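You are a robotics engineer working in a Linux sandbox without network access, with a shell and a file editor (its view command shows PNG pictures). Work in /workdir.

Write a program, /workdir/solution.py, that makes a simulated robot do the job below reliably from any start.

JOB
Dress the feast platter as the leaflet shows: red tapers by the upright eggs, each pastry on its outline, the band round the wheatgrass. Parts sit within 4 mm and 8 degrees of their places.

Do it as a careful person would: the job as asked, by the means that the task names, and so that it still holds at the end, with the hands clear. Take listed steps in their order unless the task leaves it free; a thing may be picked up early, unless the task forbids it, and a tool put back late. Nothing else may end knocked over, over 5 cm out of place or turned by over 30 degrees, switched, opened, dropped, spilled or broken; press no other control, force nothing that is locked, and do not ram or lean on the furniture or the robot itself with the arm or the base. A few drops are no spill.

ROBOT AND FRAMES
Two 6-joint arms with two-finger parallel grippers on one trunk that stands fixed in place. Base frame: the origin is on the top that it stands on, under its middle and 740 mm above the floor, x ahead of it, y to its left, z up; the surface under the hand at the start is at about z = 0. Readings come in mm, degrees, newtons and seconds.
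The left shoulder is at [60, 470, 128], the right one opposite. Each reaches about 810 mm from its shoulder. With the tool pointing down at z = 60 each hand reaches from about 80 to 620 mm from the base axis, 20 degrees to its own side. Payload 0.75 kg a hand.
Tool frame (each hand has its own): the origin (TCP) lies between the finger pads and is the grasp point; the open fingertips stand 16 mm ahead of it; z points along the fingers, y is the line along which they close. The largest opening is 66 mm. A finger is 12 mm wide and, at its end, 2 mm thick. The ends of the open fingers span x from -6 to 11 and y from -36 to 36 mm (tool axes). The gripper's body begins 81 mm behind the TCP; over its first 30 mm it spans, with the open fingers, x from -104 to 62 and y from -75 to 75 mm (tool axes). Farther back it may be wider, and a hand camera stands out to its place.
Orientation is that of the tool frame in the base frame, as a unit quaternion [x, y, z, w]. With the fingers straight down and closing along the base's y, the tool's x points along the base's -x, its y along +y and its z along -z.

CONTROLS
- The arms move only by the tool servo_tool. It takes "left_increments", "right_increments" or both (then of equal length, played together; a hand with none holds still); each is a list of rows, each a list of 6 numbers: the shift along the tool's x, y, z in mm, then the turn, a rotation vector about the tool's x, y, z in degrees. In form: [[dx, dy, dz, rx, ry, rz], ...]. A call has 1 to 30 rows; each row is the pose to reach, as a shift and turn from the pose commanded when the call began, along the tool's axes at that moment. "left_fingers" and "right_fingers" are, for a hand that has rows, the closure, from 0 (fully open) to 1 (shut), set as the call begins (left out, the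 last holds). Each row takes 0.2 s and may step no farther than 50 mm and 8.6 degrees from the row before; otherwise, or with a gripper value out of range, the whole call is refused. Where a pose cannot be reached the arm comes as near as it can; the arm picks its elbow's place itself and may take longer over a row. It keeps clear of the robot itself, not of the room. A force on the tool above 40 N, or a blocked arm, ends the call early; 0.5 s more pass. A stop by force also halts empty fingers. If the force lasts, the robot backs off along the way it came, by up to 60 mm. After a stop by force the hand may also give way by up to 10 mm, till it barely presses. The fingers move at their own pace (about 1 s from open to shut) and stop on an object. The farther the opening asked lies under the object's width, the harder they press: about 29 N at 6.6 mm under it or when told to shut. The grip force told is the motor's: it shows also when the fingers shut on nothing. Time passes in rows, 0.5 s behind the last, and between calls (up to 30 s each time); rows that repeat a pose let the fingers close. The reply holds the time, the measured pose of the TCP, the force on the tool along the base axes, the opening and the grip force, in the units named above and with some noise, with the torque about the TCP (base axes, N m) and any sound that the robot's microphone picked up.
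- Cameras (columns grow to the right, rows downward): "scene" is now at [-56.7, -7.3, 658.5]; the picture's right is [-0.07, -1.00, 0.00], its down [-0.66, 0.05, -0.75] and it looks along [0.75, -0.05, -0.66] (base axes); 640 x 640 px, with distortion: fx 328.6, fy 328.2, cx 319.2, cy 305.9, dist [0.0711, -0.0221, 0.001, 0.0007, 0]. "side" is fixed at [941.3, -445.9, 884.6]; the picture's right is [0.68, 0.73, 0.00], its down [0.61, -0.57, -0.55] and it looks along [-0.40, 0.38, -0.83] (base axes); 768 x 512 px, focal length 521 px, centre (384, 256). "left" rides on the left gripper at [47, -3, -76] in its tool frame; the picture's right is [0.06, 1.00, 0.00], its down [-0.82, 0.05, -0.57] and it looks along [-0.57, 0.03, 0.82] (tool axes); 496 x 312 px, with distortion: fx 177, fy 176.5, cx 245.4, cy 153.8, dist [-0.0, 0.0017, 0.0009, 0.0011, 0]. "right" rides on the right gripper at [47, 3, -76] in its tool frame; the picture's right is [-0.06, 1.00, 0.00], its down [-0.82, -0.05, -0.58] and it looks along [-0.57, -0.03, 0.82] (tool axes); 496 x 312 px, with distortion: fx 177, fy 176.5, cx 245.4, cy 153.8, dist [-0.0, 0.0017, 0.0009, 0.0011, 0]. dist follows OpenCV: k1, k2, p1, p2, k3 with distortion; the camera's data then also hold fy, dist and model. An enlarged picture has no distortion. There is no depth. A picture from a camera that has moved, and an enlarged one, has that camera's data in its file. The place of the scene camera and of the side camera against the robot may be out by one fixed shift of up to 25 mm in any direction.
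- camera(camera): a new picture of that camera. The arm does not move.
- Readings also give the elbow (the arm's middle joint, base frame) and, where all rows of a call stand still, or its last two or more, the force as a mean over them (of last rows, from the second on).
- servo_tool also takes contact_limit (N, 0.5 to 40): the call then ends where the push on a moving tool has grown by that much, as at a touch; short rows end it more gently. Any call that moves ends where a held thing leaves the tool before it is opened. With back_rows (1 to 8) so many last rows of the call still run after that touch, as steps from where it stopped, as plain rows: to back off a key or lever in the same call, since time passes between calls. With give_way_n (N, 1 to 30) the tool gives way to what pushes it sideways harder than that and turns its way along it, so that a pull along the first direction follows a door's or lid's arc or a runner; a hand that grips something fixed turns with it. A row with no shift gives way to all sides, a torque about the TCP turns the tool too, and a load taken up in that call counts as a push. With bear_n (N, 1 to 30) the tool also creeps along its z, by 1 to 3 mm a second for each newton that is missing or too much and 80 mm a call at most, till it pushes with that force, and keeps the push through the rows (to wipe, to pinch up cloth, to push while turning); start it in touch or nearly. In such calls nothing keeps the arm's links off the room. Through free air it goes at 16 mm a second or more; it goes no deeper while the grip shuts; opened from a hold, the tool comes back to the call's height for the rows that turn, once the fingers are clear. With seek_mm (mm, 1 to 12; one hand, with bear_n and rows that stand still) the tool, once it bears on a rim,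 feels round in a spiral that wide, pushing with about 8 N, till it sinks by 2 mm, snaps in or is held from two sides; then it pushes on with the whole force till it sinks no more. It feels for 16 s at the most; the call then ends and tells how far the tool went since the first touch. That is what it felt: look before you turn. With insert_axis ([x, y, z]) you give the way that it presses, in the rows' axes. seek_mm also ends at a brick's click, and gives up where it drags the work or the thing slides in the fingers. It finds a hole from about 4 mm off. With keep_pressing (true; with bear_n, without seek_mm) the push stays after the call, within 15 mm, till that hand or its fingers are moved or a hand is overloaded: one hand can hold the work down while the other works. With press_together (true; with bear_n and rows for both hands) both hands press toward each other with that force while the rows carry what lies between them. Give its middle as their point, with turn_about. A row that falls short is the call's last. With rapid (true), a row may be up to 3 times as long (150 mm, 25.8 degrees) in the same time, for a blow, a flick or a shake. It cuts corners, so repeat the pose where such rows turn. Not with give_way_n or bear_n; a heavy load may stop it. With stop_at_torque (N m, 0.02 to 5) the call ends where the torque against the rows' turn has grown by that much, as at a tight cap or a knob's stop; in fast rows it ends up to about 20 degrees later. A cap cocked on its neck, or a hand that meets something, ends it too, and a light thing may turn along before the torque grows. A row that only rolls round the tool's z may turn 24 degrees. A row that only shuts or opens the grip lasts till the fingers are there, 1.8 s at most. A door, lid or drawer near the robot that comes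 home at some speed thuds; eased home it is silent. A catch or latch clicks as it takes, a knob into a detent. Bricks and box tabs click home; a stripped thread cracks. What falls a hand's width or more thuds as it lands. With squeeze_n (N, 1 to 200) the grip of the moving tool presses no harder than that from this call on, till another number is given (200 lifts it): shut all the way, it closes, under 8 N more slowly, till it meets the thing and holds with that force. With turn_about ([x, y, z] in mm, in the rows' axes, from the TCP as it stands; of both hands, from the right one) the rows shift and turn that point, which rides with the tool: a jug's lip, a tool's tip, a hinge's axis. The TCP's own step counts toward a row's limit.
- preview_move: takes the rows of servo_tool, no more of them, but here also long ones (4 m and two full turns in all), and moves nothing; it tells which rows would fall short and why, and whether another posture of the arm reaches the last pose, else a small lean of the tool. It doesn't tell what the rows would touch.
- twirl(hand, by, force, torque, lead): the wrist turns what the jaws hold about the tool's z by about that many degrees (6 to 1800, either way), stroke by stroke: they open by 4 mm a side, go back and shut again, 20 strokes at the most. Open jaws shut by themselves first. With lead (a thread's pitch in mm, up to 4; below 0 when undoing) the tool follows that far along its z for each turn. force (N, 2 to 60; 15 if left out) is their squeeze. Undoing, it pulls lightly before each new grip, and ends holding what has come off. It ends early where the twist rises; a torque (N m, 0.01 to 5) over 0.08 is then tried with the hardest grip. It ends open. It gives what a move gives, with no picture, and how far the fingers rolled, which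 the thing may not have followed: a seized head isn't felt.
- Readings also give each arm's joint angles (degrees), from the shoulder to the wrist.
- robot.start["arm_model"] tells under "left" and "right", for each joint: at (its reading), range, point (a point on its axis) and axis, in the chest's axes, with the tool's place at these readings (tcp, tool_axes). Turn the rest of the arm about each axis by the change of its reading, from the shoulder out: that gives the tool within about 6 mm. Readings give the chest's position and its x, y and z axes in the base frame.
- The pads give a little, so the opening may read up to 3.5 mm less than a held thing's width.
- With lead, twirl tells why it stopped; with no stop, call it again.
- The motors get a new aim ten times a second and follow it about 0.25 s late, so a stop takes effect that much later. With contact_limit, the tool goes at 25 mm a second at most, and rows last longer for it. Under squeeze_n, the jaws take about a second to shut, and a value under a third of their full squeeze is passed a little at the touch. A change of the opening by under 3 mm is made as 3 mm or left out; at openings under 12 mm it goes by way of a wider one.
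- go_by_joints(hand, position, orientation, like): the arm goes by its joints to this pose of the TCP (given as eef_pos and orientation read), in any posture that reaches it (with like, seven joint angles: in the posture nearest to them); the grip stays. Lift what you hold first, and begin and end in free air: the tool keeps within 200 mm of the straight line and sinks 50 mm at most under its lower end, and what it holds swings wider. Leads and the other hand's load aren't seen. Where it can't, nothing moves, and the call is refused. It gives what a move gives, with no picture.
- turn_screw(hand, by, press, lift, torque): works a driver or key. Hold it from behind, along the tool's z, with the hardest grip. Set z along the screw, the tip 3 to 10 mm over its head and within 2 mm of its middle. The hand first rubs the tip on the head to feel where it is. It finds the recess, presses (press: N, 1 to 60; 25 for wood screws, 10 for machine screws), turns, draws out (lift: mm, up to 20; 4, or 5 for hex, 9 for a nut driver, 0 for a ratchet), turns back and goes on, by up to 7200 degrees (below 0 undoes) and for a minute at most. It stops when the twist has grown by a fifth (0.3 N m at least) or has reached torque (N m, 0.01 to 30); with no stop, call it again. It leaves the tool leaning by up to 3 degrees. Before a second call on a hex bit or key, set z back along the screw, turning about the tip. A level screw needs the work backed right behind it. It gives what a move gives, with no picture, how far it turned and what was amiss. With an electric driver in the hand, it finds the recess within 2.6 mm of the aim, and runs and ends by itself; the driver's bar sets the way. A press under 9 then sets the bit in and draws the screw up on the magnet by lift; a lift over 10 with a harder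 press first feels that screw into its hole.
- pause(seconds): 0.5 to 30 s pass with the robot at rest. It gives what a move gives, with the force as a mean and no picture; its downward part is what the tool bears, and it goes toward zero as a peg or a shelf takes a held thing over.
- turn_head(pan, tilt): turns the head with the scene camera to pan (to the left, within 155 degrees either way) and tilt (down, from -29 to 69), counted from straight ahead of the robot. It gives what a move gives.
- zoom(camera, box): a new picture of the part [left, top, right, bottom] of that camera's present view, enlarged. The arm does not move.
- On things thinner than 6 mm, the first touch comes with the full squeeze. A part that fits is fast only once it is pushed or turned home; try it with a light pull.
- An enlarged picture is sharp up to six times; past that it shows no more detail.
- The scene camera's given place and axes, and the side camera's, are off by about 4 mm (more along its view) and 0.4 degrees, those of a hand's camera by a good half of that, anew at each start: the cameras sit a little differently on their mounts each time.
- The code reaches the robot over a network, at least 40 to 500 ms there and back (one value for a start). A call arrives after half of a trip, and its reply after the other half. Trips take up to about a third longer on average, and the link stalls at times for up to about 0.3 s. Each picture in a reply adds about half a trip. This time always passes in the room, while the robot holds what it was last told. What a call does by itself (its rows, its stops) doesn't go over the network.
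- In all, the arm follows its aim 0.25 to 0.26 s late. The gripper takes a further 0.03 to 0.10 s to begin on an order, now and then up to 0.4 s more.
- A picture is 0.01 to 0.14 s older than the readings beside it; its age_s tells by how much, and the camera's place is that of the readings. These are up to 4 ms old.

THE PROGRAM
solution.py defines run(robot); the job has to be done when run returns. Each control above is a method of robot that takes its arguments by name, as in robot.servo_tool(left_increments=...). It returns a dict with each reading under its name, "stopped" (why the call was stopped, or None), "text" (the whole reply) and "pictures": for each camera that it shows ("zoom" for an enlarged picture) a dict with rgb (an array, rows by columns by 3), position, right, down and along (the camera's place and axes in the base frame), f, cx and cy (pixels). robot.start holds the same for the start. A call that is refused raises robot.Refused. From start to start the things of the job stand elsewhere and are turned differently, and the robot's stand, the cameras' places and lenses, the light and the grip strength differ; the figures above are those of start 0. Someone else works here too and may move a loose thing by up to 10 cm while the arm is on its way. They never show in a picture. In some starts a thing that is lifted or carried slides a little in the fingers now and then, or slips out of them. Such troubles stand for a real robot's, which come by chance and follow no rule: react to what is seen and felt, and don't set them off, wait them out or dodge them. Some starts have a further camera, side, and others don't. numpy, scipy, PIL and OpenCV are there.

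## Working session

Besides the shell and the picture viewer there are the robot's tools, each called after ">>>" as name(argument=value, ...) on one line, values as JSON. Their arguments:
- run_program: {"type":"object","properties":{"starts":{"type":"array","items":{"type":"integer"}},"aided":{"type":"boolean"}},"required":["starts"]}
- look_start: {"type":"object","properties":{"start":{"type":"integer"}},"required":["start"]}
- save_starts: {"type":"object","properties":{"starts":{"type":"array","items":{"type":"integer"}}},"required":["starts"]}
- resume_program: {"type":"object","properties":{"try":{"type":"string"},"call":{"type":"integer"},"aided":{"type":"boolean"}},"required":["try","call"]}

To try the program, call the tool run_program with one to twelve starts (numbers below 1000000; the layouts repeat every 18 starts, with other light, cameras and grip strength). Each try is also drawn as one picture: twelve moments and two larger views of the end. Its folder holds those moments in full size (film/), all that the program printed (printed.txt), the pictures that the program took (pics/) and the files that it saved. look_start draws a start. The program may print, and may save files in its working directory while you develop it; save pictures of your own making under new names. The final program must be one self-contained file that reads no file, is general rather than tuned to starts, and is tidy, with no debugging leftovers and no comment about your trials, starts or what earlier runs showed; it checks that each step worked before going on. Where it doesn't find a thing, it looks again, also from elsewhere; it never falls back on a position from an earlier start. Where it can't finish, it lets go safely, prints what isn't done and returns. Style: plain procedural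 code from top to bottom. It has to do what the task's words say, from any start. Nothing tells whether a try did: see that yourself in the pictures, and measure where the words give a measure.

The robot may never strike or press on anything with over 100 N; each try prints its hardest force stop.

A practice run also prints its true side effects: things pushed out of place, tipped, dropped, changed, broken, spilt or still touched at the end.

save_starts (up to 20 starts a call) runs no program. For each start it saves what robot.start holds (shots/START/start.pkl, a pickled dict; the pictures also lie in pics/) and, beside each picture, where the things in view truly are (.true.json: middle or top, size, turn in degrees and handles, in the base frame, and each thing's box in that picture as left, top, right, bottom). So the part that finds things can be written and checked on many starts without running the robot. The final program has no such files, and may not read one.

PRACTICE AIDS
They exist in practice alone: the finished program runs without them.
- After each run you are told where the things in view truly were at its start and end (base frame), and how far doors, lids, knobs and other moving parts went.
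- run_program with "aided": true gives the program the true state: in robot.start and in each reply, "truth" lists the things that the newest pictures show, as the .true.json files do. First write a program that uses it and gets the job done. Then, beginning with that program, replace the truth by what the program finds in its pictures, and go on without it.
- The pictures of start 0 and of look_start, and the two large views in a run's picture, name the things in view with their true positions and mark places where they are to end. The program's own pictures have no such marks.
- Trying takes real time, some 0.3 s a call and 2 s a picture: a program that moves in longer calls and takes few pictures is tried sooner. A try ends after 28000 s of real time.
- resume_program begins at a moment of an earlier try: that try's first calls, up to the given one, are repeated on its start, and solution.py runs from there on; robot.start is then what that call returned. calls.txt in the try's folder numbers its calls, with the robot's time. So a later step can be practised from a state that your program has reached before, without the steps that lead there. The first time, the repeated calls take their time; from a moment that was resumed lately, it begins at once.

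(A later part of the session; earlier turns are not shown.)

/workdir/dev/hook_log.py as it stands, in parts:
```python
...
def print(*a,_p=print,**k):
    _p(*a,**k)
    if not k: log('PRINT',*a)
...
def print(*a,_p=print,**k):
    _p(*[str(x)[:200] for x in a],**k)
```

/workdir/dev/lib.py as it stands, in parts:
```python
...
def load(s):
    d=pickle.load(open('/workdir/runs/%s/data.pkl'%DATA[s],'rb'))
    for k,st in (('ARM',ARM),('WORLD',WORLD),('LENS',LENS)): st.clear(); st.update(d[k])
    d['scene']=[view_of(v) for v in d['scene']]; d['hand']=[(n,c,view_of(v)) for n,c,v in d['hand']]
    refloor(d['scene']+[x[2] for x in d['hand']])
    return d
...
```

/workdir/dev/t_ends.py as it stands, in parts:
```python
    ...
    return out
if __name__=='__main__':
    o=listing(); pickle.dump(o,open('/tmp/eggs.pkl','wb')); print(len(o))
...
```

>>> run_program(starts=[2000,2001,2002,2003,2004,2005,2006,2007,2008,2009,2010,2011], aided=false)

```text
start 2000: the program ran to its end; ended at 1613 s after 904 calls; force stops 0; side effects: none; picture: runs/037_start2000/film.png
truly, at the start (base frame, mm): copper feast platter middle [520.0, -40.0, 13.0], turned 90.0 degrees; wheatgrass pot middle [693.0, -345.0, 49.0], turned -51.0 degrees; red band middle [522.0, -264.0, 19.0], turned -67.0 degrees; red taper middle [385.0, -435.0, 55.0], turned 90.0 degrees; red taper middle [385.0, -285.0, 55.0], turned 90.0 degrees; red taper middle [438.0, -360.0, 55.0], turned 90.0 degrees; yellow taper middle [385.0, -360.0, 55.0], turned 90.0 degrees; yellow taper middle [438.0, -435.0, 55.0], turned 90.0 degrees; yellow taper middle [438.0, -285.0, 55.0], turned 90.0 degrees; feast egg middle [600.0, -438.0, 39.0], turned 90.0 degrees; feast egg middle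 [600.0, -360.0, 39.0], turned 90.0 degrees; feast egg middle [709.0, -260.0, 19.0], turned 87.0 degrees; saffron pakhlava middle [400.0, 205.0, 24.0], turned 180.0 degrees; saffron pakhlava middle [400.0, 280.0, 24.0], turned 180.0 degrees; saffron pakhlava middle [400.0, 355.0, 24.0], turned 180.0 degrees; saffron pakhlava middle [523.0, 175.0, 24.0], turned -90.0 degrees
truly, at the end (base frame, mm): copper feast platter middle [522.0, -42.0, 13.0], turned 94.0 degrees; wheatgrass pot middle [522.0, -42.0, 54.0], turned 70.0 degrees; red band middle [521.0, -42.0, 50.0], turned -122.0 degrees; red taper middle [550.0, 15.0, 50.0], turned 79.0 degrees; red taper middle [458.0, -47.0, 50.0], turned -76.0 degrees; red taper middle [558.0, -96.0, 50.0], turned 18.0 degrees; yellow taper middle [586.0, -38.0, 50.0], turned 150.0 degrees; yellow taper middle [486.0, 10.0, 50.0], turned 158.0 degrees; yellow taper middle [494.0, -100.0, 50.0], turned 29.0 degrees; feast egg middle [400.0, -51.0, 34.0], turned 117.0 degrees; feast egg middle [575.0, 67.0, 34.0], turned -132.0 degrees; feast egg middle [590.0, -143.0, 34.0], turned -45.0 degrees; saffron pakhlava middle [622.0, 28.0, 19.0], turned -145.0 degrees; saffron pakhlava middle [533.0, -165.0, 19.0], turned 95.0 degrees; saffron pakhlava middle [422.0, -110.0, 19.0], turned -147.0 degrees; saffron pakhlava middle [511.0, 80.0, 19.0], turned -85.0 degrees
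The platter is dressed.

start 2001: the program ran to its end; ended at 1531 s after 923 calls; force stops 0; side effects: none; picture: runs/037_start2001/film.png
truly, at the start (base frame, mm): copper feast platter middle [522.0, -41.0, 13.0], turned 90.0 degrees; wheatgrass pot middle [545.0, -390.0, 59.0], turned 134.0 degrees; red band middle [536.0, -304.0, 19.0], turned 90.0 degrees; red taper middle [405.0, -433.0, 55.0], turned 90.0 degrees; red taper middle [406.0, -283.0, 55.0], turned 90.0 degrees; red taper middle [458.0, -358.0, 55.0], turned 90.0 degrees; yellow taper middle [405.0, -358.0, 55.0], turned 90.0 degrees; yellow taper middle [458.0, -433.0, 55.0], turned 90.0 degrees; yellow taper middle [459.0, -283.0, 55.0], turned 90.0 degrees; feast egg middle [686.0, -414.0, 27.0], turned -1.0 degrees; feast egg middle [620.0, -360.0, 39.0], turned 90.0 degrees; feast egg middle [621.0, -282.0, 39.0], turned 90.0 degrees; saffron pakhlava middle [406.0, 176.0, 24.0], turned -29.0 degrees; saffron pakhlava middle [386.0, 283.0, 24.0], turned 178.0 degrees; saffron pakhlava middle [389.0, 358.0, 24.0], turned 178.0 degrees; saffron pakhlava middle [502.0, 185.0, 24.0], turned 92.0 degrees
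truly, at the end (base frame, mm): copper feast platter middle [525.0, -45.0, 13.0], turned 92.0 degrees; wheatgrass pot middle [525.0, -45.0, 54.0], turned 89.0 degrees; red band middle [525.0, -46.0, 50.0], turned -2.0 degrees; red taper middle [555.0, 12.0, 50.0], turned -169.0 degrees; red taper middle [461.0, -48.0, 50.0], turned -61.0 degrees; red taper middle [560.0, -99.0, 50.0], turned 32.0 degrees; yellow taper middle [589.0, -42.0, 50.0], turned 129.0 degrees; yellow taper middle [491.0, 9.0, 50.0], turned 18.0 degrees; yellow taper middle [495.0, -102.0, 50.0], turned 32.0 degrees; feast egg middle [590.0, -148.0, 34.0], turned 105.0 degrees; feast egg middle [582.0, 63.0, 32.0], turned -28.0 degrees; feast egg middle [403.0, -50.0, 34.0], turned 75.0 degrees; saffron pakhlava middle [635.0, -102.0, 19.0], turned 153.0 degrees; saffron pakhlava middle [520.0, 79.0, 19.0], turned 93.0 degrees; saffron pakhlava middle [417.0, 11.0, 19.0], turned 153.0 degrees; saffron pakhlava middle [422.0, -112.0, 19.0], turned -147.0 degrees
Trouble: the pot is not as it seemed
The platter is dressed.

start 2002: the program ran to its end; ended at 1549 s after 900 calls; force stops 0; side effects: none; picture: runs/037_start2002/film.png
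truly, at the start (base frame, mm): copper feast platter middle [520.0, -40.0, 13.0], turned 90.0 degrees; wheatgrass pot middle [523.0, -438.0, 59.0], turned -168.0 degrees; red band middle [523.0, -267.0, 19.0], turned -53.0 degrees; red taper middle [385.0, -435.0, 55.0], turned 90.0 degrees; red taper middle [385.0, -285.0, 55.0], turned 90.0 degrees; red taper middle [438.0, -360.0, 55.0], turned 90.0 degrees; yellow taper middle [385.0, -360.0, 55.0], turned 90.0 degrees; yellow taper middle [438.0, -435.0, 55.0], turned 90.0 degrees; yellow taper middle [438.0, -285.0, 55.0], turned 90.0 degrees; feast egg middle [683.0, -382.0, 27.0], turned -21.0 degrees; feast egg middle [556.0, -354.0, 37.0], turned -93.0 degrees; feast egg middle [674.0, -296.0, 27.0], turned 137.0 degrees; saffron pakhlava middle [386.0, 262.0, 24.0], turned 29.0 degrees; saffron pakhlava middle [694.0, 187.0, 14.0], turned -155.0 degrees; saffron pakhlava middle [400.0, 355.0, 24.0], turned 180.0 degrees; saffron pakhlava middle [497.0, 205.0, 24.0], turned 180.0 degrees
truly, at the end (base frame, mm): copper feast platter middle [523.0, -38.0, 13.0], turned 86.0 degrees; wheatgrass pot middle [523.0, -38.0, 54.0], turned 148.0 degrees; red band middle [523.0, -38.0, 50.0], turned -116.0 degrees; red taper middle [559.0, 15.0, 50.0], turned 141.0 degrees; red taper middle [459.0, -34.0, 50.0], turned 5.0 degrees; red taper middle [551.0, -96.0, 50.0], turned 17.0 degrees; yellow taper middle [587.0, -42.0, 50.0], turned 141.0 degrees; yellow taper middle [495.0, 20.0, 50.0], turned 163.0 degrees; yellow taper middle [487.0, -91.0, 50.0], turned 27.0 degrees; feast egg middle [401.0, -30.0, 34.0], turned 49.0 degrees; feast egg middle [591.0, 63.0, 34.0], turned 38.0 degrees; feast egg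 middle [577.0, -148.0, 32.0], turned -34.0 degrees; saffron pakhlava middle [421.0, 30.0, 19.0], turned 146.0 degrees; saffron pakhlava middle [634.0, 16.0, 19.0], turned 26.0 degrees; saffron pakhlava middle [625.0, -106.0, 19.0], turned -34.0 degrees; saffron pakhlava middle [532.0, 83.0, 19.0], turned 86.0 degrees
Trouble: the shekerbura is not in the hand
Trouble: the left hand did not get to its place
Trouble: a move was stopped: stopped in row 3 (left hand): the held thing left the tool; the commanded pose is now the measured one
The platter is dressed.

start 2003: the program ran to its end; ended at 2060 s after 1032 calls; force stops 0; side effects: none; picture: runs/037_start2003/film.png
truly, at the start (base frame, mm): copper feast platter middle [501.0, -34.0, 13.0], turned 90.0 degrees; wheatgrass pot middle [500.0, -441.0, 59.0], turned 25.0 degrees; red band middle [530.0, -309.0, 19.0], turned -33.0 degrees; red taper middle [385.0, -435.0, 55.0], turned 90.0 degrees; red taper middle [385.0, -285.0, 55.0], turned 90.0 degrees; red taper middle [438.0, -360.0, 55.0], turned 90.0 degrees; yellow taper middle [385.0, -360.0, 55.0], turned 90.0 degrees; yellow taper middle [438.0, -435.0, 55.0], turned 90.0 degrees; yellow taper middle [438.0, -285.0, 55.0], turned 90.0 degrees; feast egg middle [600.0, -438.0, 39.0], turned 90.0 degrees; feast egg middle [712.0, -367.0, 19.0], turned 94.0 degrees; feast egg middle [642.0, -259.0, 37.0], turned 127.0 degrees; saffron pakhlava middle [400.0, 205.0, 24.0], turned 180.0 degrees; saffron pakhlava middle [400.0, 280.0, 24.0], turned 180.0 degrees; saffron pakhlava middle [491.0, 356.0, 24.0], turned -104.0 degrees; saffron pakhlava middle [494.0, 180.0, 24.0], turned -163.0 degrees
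truly, at the end (base frame, mm): copper feast platter middle [504.0, -36.0, 13.0], turned 92.0 degrees; wheatgrass pot middle [505.0, -36.0, 54.0], turned -26.0 degrees; red band middle [504.0, -35.0, 50.0], turned -108.0 degrees; red taper middle [535.0, 21.0, 50.0], turned -151.0 degrees; red taper middle [440.0, -37.0, 50.0], turned -72.0 degrees; red taper middle [538.0, -90.0, 50.0], turned 34.0 degrees; yellow taper middle [568.0, -34.0, 50.0], turned 96.0 degrees; yellow taper middle [471.0, 19.0, 50.0], turned -90.0 degrees; yellow taper middle [474.0, -92.0, 50.0], turned 73.0 degrees; feast egg middle [562.0, 72.0, 32.0], turned 2.0 degrees; feast egg middle [568.0, -139.0, 34.0], turned -44.0 degrees; feast egg middle [382.0, -39.0, 32.0], turned 122.0 degrees; saffron pakhlava middle [509.0, -158.0, 19.0], turned 93.0 degrees; saffron pakhlava middle [608.0, 29.0, 19.0], turned -148.0 degrees; saffron pakhlava middle [500.0, 87.0, 19.0], turned -89.0 degrees; saffron pakhlava middle [399.0, -101.0, 19.0], turned 32.0 degrees
Trouble: the shekerbura slipped out
The platter is dressed.

start 2004: the program ran to its end; ended at 1808 s after 1006 calls; force stops 0; side effects: none; picture: runs/037_start2004/film.png
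truly, at the start (base frame, mm): copper feast platter middle [520.0, -40.0, 13.0], turned 90.0 degrees; wheatgrass pot middle [505.0, -374.0, 59.0], turned -168.0 degrees; red band middle [528.0, -272.0, 19.0], turned 20.0 degrees; red taper middle [385.0, -435.0, 55.0], turned 90.0 degrees; red taper middle [385.0, -285.0, 55.0], turned 90.0 degrees; red taper middle [438.0, -360.0, 55.0], turned 90.0 degrees; yellow taper middle [385.0, -360.0, 55.0], turned 90.0 degrees; yellow taper middle [438.0, -435.0, 55.0], turned 90.0 degrees; yellow taper middle [438.0, -285.0, 55.0], turned 90.0 degrees; feast egg middle [696.0, -427.0, 27.0], turned 162.0 degrees; feast egg middle [600.0, -360.0, 39.0], turned 90.0 degrees; feast egg middle [693.0, -326.0, 27.0], turned 56.0 degrees; saffron pakhlava middle [406.0, 174.0, 24.0], turned -29.0 degrees; saffron pakhlava middle [400.0, 280.0, 24.0], turned 180.0 degrees; saffron pakhlava middle [400.0, 355.0, 24.0], turned 180.0 degrees; saffron pakhlava middle [556.0, 178.0, 24.0], turned -151.0 degrees
truly, at the end (base frame, mm): copper feast platter middle [522.0, -38.0, 13.0], turned 87.0 degrees; wheatgrass pot middle [522.0, -38.0, 54.0], turned 145.0 degrees; red band middle [522.0, -38.0, 50.0], turned 80.0 degrees; red taper middle [558.0, 16.0, 50.0], turned -174.0 degrees; red taper middle [458.0, -35.0, 50.0], turned -76.0 degrees; red taper middle [551.0, -96.0, 50.0], turned 10.0 degrees; yellow taper middle [586.0, -42.0, 50.0], turned 95.0 degrees; yellow taper middle [494.0, 19.0, 50.0], turned -168.0 degrees; yellow taper middle [487.0, -92.0, 50.0], turned 30.0 degrees; feast egg middle [578.0, -147.0, 34.0], turned 12.0 degrees; feast egg middle [401.0, -32.0, 34.0], turned 81.0 degrees; feast egg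 middle [589.0, 64.0, 34.0], turned 19.0 degrees; saffron pakhlava middle [516.0, -160.0, 19.0], turned -92.0 degrees; saffron pakhlava middle [529.0, 84.0, 19.0], turned 87.0 degrees; saffron pakhlava middle [632.0, 18.0, 19.0], turned -153.0 degrees; saffron pakhlava middle [412.0, -96.0, 19.0], turned 27.0 degrees
The platter is dressed.

start 2005: the program ran to its end; ended at 1529 s after 906 calls; force stops 0; side effects: none; picture: runs/037_start2005/film.png
truly, at the start (base frame, mm): copper feast platter middle [475.0, 15.0, 13.0], turned 93.0 degrees; wheatgrass pot middle [465.0, -365.0, 59.0], turned 90.0 degrees; red band middle [451.0, -227.0, 19.0], turned -61.0 degrees; red taper middle [335.0, -385.0, 55.0], turned 90.0 degrees; red taper middle [335.0, -235.0, 55.0], turned 90.0 degrees; red taper middle [388.0, -310.0, 55.0], turned 90.0 degrees; yellow taper middle [335.0, -310.0, 55.0], turned 90.0 degrees; yellow taper middle [388.0, -385.0, 55.0], turned 90.0 degrees; yellow taper middle [388.0, -235.0, 55.0], turned 90.0 degrees; feast egg middle [636.0, -354.0, 27.0], turned -178.0 degrees; feast egg middle [550.0, -310.0, 40.0], turned 90.0 degrees; feast egg middle [645.0, -211.0, 19.0], turned 53.0 degrees; saffron pakhlava middle [341.0, 243.0, 24.0], turned -7.0 degrees; saffron pakhlava middle [405.0, 323.0, 24.0], turned 162.0 degrees; saffron pakhlava middle [367.0, 413.0, 24.0], turned -70.0 degrees; saffron pakhlava middle [447.0, 255.0, 24.0], turned 180.0 degrees
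truly, at the end (base frame, mm): copper feast platter middle [474.0, 13.0, 13.0], turned 96.0 degrees; wheatgrass pot middle [474.0, 13.0, 54.0], turned 56.0 degrees; red band middle [473.0, 12.0, 50.0], turned -105.0 degrees; red taper middle [501.0, 71.0, 50.0], turned 123.0 degrees; red taper middle [410.0, 6.0, 50.0], turned -62.0 degrees; red taper middle [511.0, -40.0, 50.0], turned -5.0 degrees; yellow taper middle [538.0, 19.0, 50.0], turned -172.0 degrees; yellow taper middle [437.0, 65.0, 50.0], turned -124.0 degrees; yellow taper middle [447.0, -46.0, 50.0], turned 26.0 degrees; feast egg middle [545.0, -87.0, 34.0], turned -66.0 degrees; feast egg middle [524.0, 124.0, 34.0], turned 142.0 degrees; feast egg middle [352.0, 1.0, 34.0], turned -103.0 degrees; saffron pakhlava middle [374.0, -59.0, 19.0], turned 35.0 degrees; saffron pakhlava middle [361.0, 64.0, 19.0], turned -23.0 degrees; saffron pakhlava middle [586.0, -38.0, 19.0], turned 155.0 degrees; saffron pakhlava middle [574.0, 85.0, 19.0], turned -144.0 degrees
Trouble: a move was stopped: stopped in row 5 (right hand): the held thing left the tool; the commanded pose is now the measured one
Trouble: the pakhlava slipped out
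The platter is dressed.

start 2006: the program ran to its end; ended at 1436 s after 895 calls; force stops 0; side effects: none; picture: runs/037_start2006/film.png
truly, at the start (base frame, mm): copper feast platter middle [520.0, -40.0, 13.0], turned 90.0 degrees; wheatgrass pot middle [494.0, -447.0, 59.0], turned 72.0 degrees; red band middle [529.0, -293.0, 19.0], turned 126.0 degrees; red taper middle [385.0, -435.0, 55.0], turned 90.0 degrees; red taper middle [385.0, -285.0, 55.0], turned 90.0 degrees; red taper middle [438.0, -360.0, 55.0], turned 90.0 degrees; yellow taper middle [385.0, -360.0, 55.0], turned 90.0 degrees; yellow taper middle [438.0, -435.0, 55.0], turned 90.0 degrees; yellow taper middle [438.0, -285.0, 55.0], turned 90.0 degrees; feast egg middle [564.0, -413.0, 37.0], turned 82.0 degrees; feast egg middle [664.0, -386.0, 27.0], turned -27.0 degrees; feast egg middle [668.0, -253.0, 27.0], turned -116.0 degrees; saffron pakhlava middle [385.0, 194.0, 24.0], turned 116.0 degrees; saffron pakhlava middle [401.0, 285.0, 24.0], turned -25.0 degrees; saffron pakhlava middle [389.0, 365.0, 24.0], turned 180.0 degrees; saffron pakhlava middle [473.0, 198.0, 24.0], turned 75.0 degrees
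truly, at the end (base frame, mm): copper feast platter middle [524.0, -36.0, 13.0], turned 87.0 degrees; wheatgrass pot middle [523.0, -36.0, 54.0], turned 35.0 degrees; red band middle [522.0, -37.0, 50.0], turned 68.0 degrees; red taper middle [558.0, 18.0, 50.0], turned 138.0 degrees; red taper middle [460.0, -33.0, 50.0], turned -81.0 degrees; red taper middle [553.0, -93.0, 50.0], turned 7.0 degrees; yellow taper middle [588.0, -39.0, 50.0], turned 135.0 degrees; yellow taper middle [495.0, 21.0, 50.0], turned 128.0 degrees; yellow taper middle [489.0, -90.0, 50.0], turned 22.0 degrees; feast egg middle [579.0, -145.0, 32.0], turned -123.0 degrees; feast egg middle [402.0, -30.0, 34.0], turned -42.0 degrees; feast egg middle [590.0, 67.0, 32.0], turned 117.0 degrees; saffron pakhlava middle [420.0, 30.0, 19.0], turned 148.0 degrees; saffron pakhlava middle [627.0, -102.0, 19.0], turned 147.0 degrees; saffron pakhlava middle [518.0, -158.0, 19.0], turned 87.0 degrees; saffron pakhlava middle [528.0, 88.0, 19.0], turned 87.0 degrees
Trouble: the yellow taper is not as it seemed
The platter is dressed.

start 2007: the program ran to its end; ended at 1632 s after 984 calls; force stops 0; side effects: none; picture: runs/037_start2007/film.png
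truly, at the start (base frame, mm): copper feast platter middle [508.0, -43.0, 13.0], turned 90.0 degrees; wheatgrass pot middle [507.0, -386.0, 59.0], turned 4.0 degrees; red band middle [545.0, -270.0, 19.0], turned -74.0 degrees; red taper middle [385.0, -435.0, 55.0], turned 90.0 degrees; red taper middle [385.0, -285.0, 55.0], turned 90.0 degrees; red taper middle [438.0, -360.0, 55.0], turned 90.0 degrees; yellow taper middle [385.0, -360.0, 55.0], turned 90.0 degrees; yellow taper middle [438.0, -435.0, 55.0], turned 90.0 degrees; yellow taper middle [438.0, -285.0, 55.0], turned 90.0 degrees; feast egg middle [600.0, -438.0, 39.0], turned 90.0 degrees; feast egg middle [680.0, -391.0, 27.0], turned -179.0 degrees; feast egg middle [706.0, -313.0, 19.0], turned -130.0 degrees; saffron pakhlava middle [414.0, 217.0, 24.0], turned 169.0 degrees; saffron pakhlava middle [400.0, 280.0, 24.0], turned 180.0 degrees; saffron pakhlava middle [653.0, 178.0, 21.0], turned 84.0 degrees; saffron pakhlava middle [497.0, 205.0, 24.0], turned 180.0 degrees
truly, at the end (base frame, mm): copper feast platter middle [510.0, -45.0, 13.0], turned 92.0 degrees; wheatgrass pot middle [510.0, -45.0, 54.0], turned -27.0 degrees; red band middle [510.0, -46.0, 50.0], turned -58.0 degrees; red taper middle [540.0, 11.0, 50.0], turned -162.0 degrees; red taper middle [446.0, -48.0, 50.0], turned -119.0 degrees; red taper middle [544.0, -100.0, 50.0], turned -17.0 degrees; yellow taper middle [574.0, -43.0, 50.0], turned -12.0 degrees; yellow taper middle [476.0, 9.0, 50.0], turned 15.0 degrees; yellow taper middle [480.0, -102.0, 50.0], turned 74.0 degrees; feast egg middle [567.0, 62.0, 34.0], turned -13.0 degrees; feast egg middle [575.0, -149.0, 34.0], turned -74.0 degrees; feast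 egg middle [388.0, -50.0, 32.0], turned -28.0 degrees; saffron pakhlava middle [619.0, -103.0, 19.0], turned -28.0 degrees; saffron pakhlava middle [505.0, 78.0, 19.0], turned 92.0 degrees; saffron pakhlava middle [401.0, 13.0, 19.0], turned -27.0 degrees; saffron pakhlava middle [406.0, -110.0, 19.0], turned -148.0 degrees
Trouble: the left hand did not get to its place
The platter is dressed.

start 2008: the program ran to its end; ended at 1962 s after 1064 calls; force stops 0; side effects: none; picture: runs/037_start2008/film.png
truly, at the start (base frame, mm): copper feast platter middle [499.0, -35.0, 13.0], turned 89.0 degrees; wheatgrass pot middle [498.0, -441.0, 59.0], turned 138.0 degrees; red band middle [515.0, -305.0, 19.0], turned 90.0 degrees; red taper middle [385.0, -435.0, 55.0], turned 90.0 degrees; red taper middle [385.0, -285.0, 55.0], turned 90.0 degrees; red taper middle [438.0, -360.0, 55.0], turned 90.0 degrees; yellow taper middle [385.0, -360.0, 55.0], turned 90.0 degrees; yellow taper middle [438.0, -435.0, 55.0], turned 90.0 degrees; yellow taper middle [438.0, -285.0, 55.0], turned 90.0 degrees; feast egg middle [688.0, -388.0, 27.0], turned 177.0 degrees; feast egg middle [600.0, -360.0, 39.0], turned 90.0 degrees; feast egg middle [600.0, -282.0, 39.0], turned 90.0 degrees; saffron pakhlava middle [417.0, 202.0, 24.0], turned 33.0 degrees; saffron pakhlava middle [428.0, 273.0, 24.0], turned -177.0 degrees; saffron pakhlava middle [424.0, 348.0, 24.0], turned -177.0 degrees; saffron pakhlava middle [528.0, 203.0, 24.0], turned -177.0 degrees
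truly, at the end (base frame, mm): copper feast platter middle [502.0, -36.0, 13.0], turned 91.0 degrees; wheatgrass pot middle [502.0, -37.0, 54.0], turned 97.0 degrees; red band middle [501.0, -37.0, 50.0], turned 22.0 degrees; red taper middle [533.0, 20.0, 50.0], turned -169.0 degrees; red taper middle [437.0, -38.0, 50.0], turned 122.0 degrees; red taper middle [535.0, -91.0, 50.0], turned 23.0 degrees; yellow taper middle [566.0, -35.0, 50.0], turned 96.0 degrees; yellow taper middle [469.0, 18.0, 50.0], turned -156.0 degrees; yellow taper middle [471.0, -93.0, 50.0], turned 7.0 degrees; feast egg middle [565.0, -141.0, 32.0], turned 91.0 degrees; feast egg middle [561.0, 70.0, 34.0], turned -46.0 degrees; feast egg middle [380.0, -39.0, 32.0], turned -59.0 degrees; saffron pakhlava middle [505.0, -158.0, 19.0], turned -88.0 degrees; saffron pakhlava middle [609.0, -95.0, 19.0], turned -29.0 degrees; saffron pakhlava middle [394.0, 23.0, 19.0], turned 152.0 degrees; saffron pakhlava middle [397.0, -101.0, 19.0], turned -149.0 degrees
Trouble: the egg is not as it seemed
Trouble: the egg is not as it seemed
Trouble: the fingers missed the shekerbura
The platter is dressed.

start 2009: the program ran to its end; ended at 1625 s after 935 calls; force stops 0; side effects: none; picture: runs/037_start2009/film.png
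truly, at the start (base frame, mm): copper feast platter middle [530.0, 14.0, 13.0], turned -89.0 degrees; wheatgrass pot middle [677.0, -384.0, 49.0], turned 172.0 degrees; red band middle [497.0, -215.0, 19.0], turned -32.0 degrees; red taper middle [385.0, -385.0, 55.0], turned 90.0 degrees; red taper middle [385.0, -235.0, 55.0], turned 90.0 degrees; red taper middle [438.0, -310.0, 55.0], turned 90.0 degrees; yellow taper middle [385.0, -310.0, 55.0], turned 90.0 degrees; yellow taper middle [438.0, -385.0, 55.0], turned 90.0 degrees; yellow taper middle [438.0, -235.0, 55.0], turned 90.0 degrees; feast egg middle [600.0, -388.0, 40.0], turned 90.0 degrees; feast egg middle [684.0, -307.0, 19.0], turned -70.0 degrees; feast egg middle [712.0, -219.0, 19.0], turned 50.0 degrees; saffron pakhlava middle [400.0, 255.0, 24.0], turned 180.0 degrees; saffron pakhlava middle [400.0, 330.0, 24.0], turned 180.0 degrees; saffron pakhlava middle [400.0, 405.0, 24.0], turned 180.0 degrees; saffron pakhlava middle [505.0, 281.0, 24.0], turned 88.0 degrees
truly, at the end (base frame, mm): copper feast platter middle [530.0, 17.0, 13.0], turned -91.0 degrees; wheatgrass pot middle [530.0, 17.0, 54.0], turned -114.0 degrees; red band middle [530.0, 17.0, 50.0], turned -96.0 degrees; red taper middle [499.0, 73.0, 50.0], turned -138.0 degrees; red taper middle [496.0, -38.0, 50.0], turned 7.0 degrees; red taper middle [594.0, 15.0, 50.0], turned 159.0 degrees; yellow taper middle [560.0, -40.0, 50.0], turned -39.0 degrees; yellow taper middle [563.0, 71.0, 50.0], turned 156.0 degrees; yellow taper middle [466.0, 18.0, 50.0], turned -36.0 degrees; feast egg middle [651.0, 14.0, 34.0], turned -78.0 degrees; feast egg middle [471.0, 124.0, 34.0], turned -137.0 degrees; feast egg middle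 [466.0, -88.0, 34.0], turned 127.0 degrees; saffron pakhlava middle [532.0, 139.0, 19.0], turned -91.0 degrees; saffron pakhlava middle [425.0, 80.0, 19.0], turned 148.0 degrees; saffron pakhlava middle [635.0, -47.0, 19.0], turned -30.0 degrees; saffron pakhlava middle [637.0, 76.0, 19.0], turned 28.0 degrees
Trouble: the pakhlava is not as it seemed
The platter is dressed.

start 2010: the program ran to its end; ended at 2130 s after 1127 calls; force stops 0; side effects: none; picture: runs/037_start2010/film.png
truly, at the start (base frame, mm): copper feast platter middle [539.0, -42.0, 13.0], turned 89.0 degrees; wheatgrass pot middle [501.0, -433.0, 59.0], turned -149.0 degrees; red band middle [523.0, -271.0, 19.0], turned 23.0 degrees; red taper middle [385.0, -435.0, 55.0], turned 90.0 degrees; red taper middle [385.0, -285.0, 55.0], turned 90.0 degrees; red taper middle [438.0, -360.0, 55.0], turned 90.0 degrees; yellow taper middle [385.0, -360.0, 55.0], turned 90.0 degrees; yellow taper middle [438.0, -435.0, 55.0], turned 90.0 degrees; yellow taper middle [438.0, -285.0, 55.0], turned 90.0 degrees; feast egg middle [600.0, -438.0, 39.0], turned 90.0 degrees; feast egg middle [706.0, -403.0, 19.0], turned -88.0 degrees; feast egg middle [676.0, -328.0, 27.0], turned -145.0 degrees; saffron pakhlava middle [407.0, 189.0, 24.0], turned -94.0 degrees; saffron pakhlava middle [387.0, 287.0, 24.0], turned 178.0 degrees; saffron pakhlava middle [389.0, 362.0, 24.0], turned 178.0 degrees; saffron pakhlava middle [481.0, 209.0, 24.0], turned 178.0 degrees
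truly, at the end (base frame, mm): copper feast platter middle [541.0, -41.0, 13.0], turned 86.0 degrees; wheatgrass pot middle [541.0, -41.0, 54.0], turned -164.0 degrees; red band middle [541.0, -41.0, 50.0], turned -48.0 degrees; red taper middle [577.0, 12.0, 50.0], turned 108.0 degrees; red taper middle [477.0, -36.0, 50.0], turned 8.0 degrees; red taper middle [569.0, -99.0, 50.0], turned -9.0 degrees; yellow taper middle [605.0, -46.0, 50.0], turned 141.0 degrees; yellow taper middle [513.0, 17.0, 50.0], turned -169.0 degrees; yellow taper middle [505.0, -94.0, 50.0], turned 6.0 degrees; feast egg middle [610.0, 60.0, 32.0], turned -124.0 degrees; feast egg middle [419.0, -32.0, 34.0], turned -19.0 degrees; feast egg middle [594.0, -151.0, 32.0], turned -4.0 degrees; saffron pakhlava middle [429.0, -94.0, 19.0], turned 26.0 degrees; saffron pakhlava middle [642.0, -111.0, 19.0], turned -34.0 degrees; saffron pakhlava middle [652.0, 12.0, 19.0], turned 26.0 degrees; saffron pakhlava middle [549.0, 82.0, 19.0], turned 86.0 degrees
Trouble: the fingers missed the egg
Trouble: the shekerbura slipped out
The platter is dressed.

start 2011: the program ran to its end; ended at 1576 s after 932 calls; force stops 0; side effects: none; picture: runs/037_start2011/film.png
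truly, at the start (base frame, mm): copper feast platter middle [546.0, -31.0, 13.0], turned 89.0 degrees; wheatgrass pot middle [490.0, -446.0, 59.0], turned 9.0 degrees; red band middle [515.0, -305.0, 19.0], turned 90.0 degrees; red taper middle [385.0, -435.0, 55.0], turned 90.0 degrees; red taper middle [385.0, -285.0, 55.0], turned 90.0 degrees; red taper middle [438.0, -360.0, 55.0], turned 90.0 degrees; yellow taper middle [385.0, -360.0, 55.0], turned 90.0 degrees; yellow taper middle [438.0, -435.0, 55.0], turned 90.0 degrees; yellow taper middle [438.0, -285.0, 55.0], turned 90.0 degrees; feast egg middle [682.0, -421.0, 27.0], turned -99.0 degrees; feast egg middle [692.0, -345.0, 27.0], turned 4.0 degrees; feast egg middle [667.0, -260.0, 27.0], turned -49.0 degrees; saffron pakhlava middle [387.0, 201.0, 24.0], turned -179.0 degrees; saffron pakhlava middle [386.0, 276.0, 24.0], turned -179.0 degrees; saffron pakhlava middle [385.0, 351.0, 24.0], turned -179.0 degrees; saffron pakhlava middle [487.0, 237.0, 24.0], turned -96.0 degrees
truly, at the end (base frame, mm): copper feast platter middle [548.0, -35.0, 13.0], turned 93.0 degrees; wheatgrass pot middle [548.0, -35.0, 54.0], turned -44.0 degrees; red band middle [548.0, -36.0, 50.0], turned 38.0 degrees; red taper middle [576.0, 23.0, 50.0], turned 114.0 degrees; red taper middle [484.0, -39.0, 50.0], turned -70.0 degrees; red taper middle [583.0, -89.0, 50.0], turned 5.0 degrees; yellow taper middle [612.0, -31.0, 50.0], turned 140.0 degrees; yellow taper middle [513.0, 19.0, 50.0], turned -168.0 degrees; yellow taper middle [519.0, -92.0, 50.0], turned 15.0 degrees; feast egg middle [615.0, -137.0, 34.0], turned -135.0 degrees; feast egg middle [426.0, -42.0, 32.0], turned -27.0 degrees; feast egg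 middle [602.0, 74.0, 34.0], turned 137.0 degrees; saffron pakhlava middle [650.0, 33.0, 19.0], turned -146.0 degrees; saffron pakhlava middle [659.0, -88.0, 19.0], turned 153.0 degrees; saffron pakhlava middle [436.0, 19.0, 19.0], turned -25.0 degrees; saffron pakhlava middle [539.0, 88.0, 19.0], turned -87.0 degrees
The platter is dressed.
```

```bash
cd /workdir; ls runs/037_start2002 runs/037_start2002/film; ls runs/037_start2002/pics | wc -l; ls runs/037_start2002/pics | tail -8; f=$(ls runs/037_start2002/pics/*.json | tail -1); cat $f | head -c 700; cat dev/evalrun.py; tail -3 runs/037_start2002/calls.txt
```

```text
runs/037_start2002:
calls.txt
film
film.png
pics
printed.txt
solution.py

runs/037_start2002/film:
00_0s.png
01_58s.png
02_98s.png
03_160s.png
04_253s.png
05_351s.png
06_540s.png
07_701s.png
08_867s.png
09_1075s.png
10_1266s.png
11_1549s.png
700
960_zoom.json
960_zoom.png
961_zoom.json
961_zoom.png
962_zoom.json
962_zoom.png
963_zoom.json
963_zoom.png
{"position": [-58.6, -7.2, 655.3], "right": [-0.0706, -0.9975, 0.0], "down": [-0.685, 0.0485, -0.7269], "along": [0.7251, -0.0513, -0.6867], "f": 1500.6, "cx": 334.6, "cy": 178.6, "age_s": 0.094}# evalrun.py RUN... : true placement errors from the last truth seen (aided runs)
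import sys,pickle,glob,numpy as np
def ev(d):
    recs=sorted(glob.glob(d+'/rec*_find_platter.pkl'))
    T=pickle.load(open(recs[-1],'rb'))['truth']
    if not T: return 'no truth'
    P=[t for t in T if 'platter' in t['name']][0]; c=np.array(P['centre'][:2]); out=[]
    for t in T:
        if t is P: continue
        n=t['name']; v=np.array(t['centre'][:2])-c; r=np.hypot(*v); a=np.degrees(np.arctan2(v[1],v[0]))-P['yaw']
        if r>165: out.append('%s OFF'%n); continue
        R,ph,per={'wheatgrass pot':(0,0,360),'red band':(0,0,360),'red taper':(65,30,60),'yellow taper':(65,30,60),'feast egg':(122,30,60),'saffron pakhlava':(122,0,60)}.get(n,(122,30,60))
        da=(a-ph+per/2)%per-per/2; e=np.hypot(r-R,R*np.radians(da))
        s='%s %.1f/t%d'%(n.split()[-1][:3],e,t['tilt'])
        if 'pakh' in n: s+='/y%.0f'%((t['yaw']-(a+P['yaw']-da)+90)%180-90)
        out.append(s)
    return ' '.join(out)
for d in sys.argv[1:]: print(d[-8:],ev(d))
898 1548.9 s zoom
899 1549.1 s zoom
900 1549.4 s zoom
```

```bash
cd /workdir && cat > dev/endpics.py <<'E'
# endpics.py OUT RUNDIRS : last scene picture of the whole platter of each try
import sys,glob,json,numpy as np,cv2
def last(d):
    for f in sorted(glob.glob(d+'/pics/*_zoom.json'),key=lambda f:-int(f.split('/')[-1].split('_')[0])):
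        j=json.load(open(f))
        if j['position'][2]<600 or j['position'][0]>100: continue
        im=cv2.imread(f[:-4]+'png'); h,w=im.shape[:2]
        R=np.array([j['right'],j['down'],j['along']]).T; ray=R@[(w/2-j['cx'])/j['f'],(h/2-j['cy'])/j['f'],1]
        p=np.array(j['position'])+ray*(25-j['position'][2])/ray[2]
        red=cv2.inRange(cv2.cvtColor(im,cv2.COLOR_BGR2HSV),(0,130,60),(14,255,255))>0
        ys,xs=np.nonzero(red)
        if abs(p[1])<80 and 1300<j['f'] and abs(xs.mean()-w/2)<25: return f,j,im
if __name__=='__main__':
    ims=[]
    for d in sys.argv[2:]:
        f,j,im=last(d); print(f,j['f']); im=im[70:590].copy(); cv2.putText(im,d[-4:],(5,25),0,.9,(0,0,0),2); ims.append(im)
    cv2.imwrite(sys.argv[1],np.vstack([np.hstack(ims[k:k+3]) for k in range(0,len(ims),3)]))
E
python3 dev/endpics.py /tmp/e1.png runs/037_start200[0-5]; python3 dev/endpics.py /tmp/e2.png runs/037_start200[6-9] runs/037_start201*
```

```text
runs/037_start2000/pics/967_zoom.json 1501.4
runs/037_start2001/pics/985_zoom.json 1474.0
runs/037_start2002/pics/963_zoom.json 1500.6
runs/037_start2003/pics/1099_zoom.json 1477.3
runs/037_start2004/pics/1070_zoom.json 1521.3
runs/037_start2005/pics/968_zoom.json 1360.9
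runs/037_start2006/pics/955_zoom.json 1491.8
runs/037_start2007/pics/1046_zoom.json 1480.0
runs/037_start2008/pics/1131_zoom.json 1456.2
runs/037_start2009/pics/998_zoom.json 1500.7
runs/037_start2010/pics/1194_zoom.json 1497.1
runs/037_start2011/pics/994_zoom.json 1541.7
```

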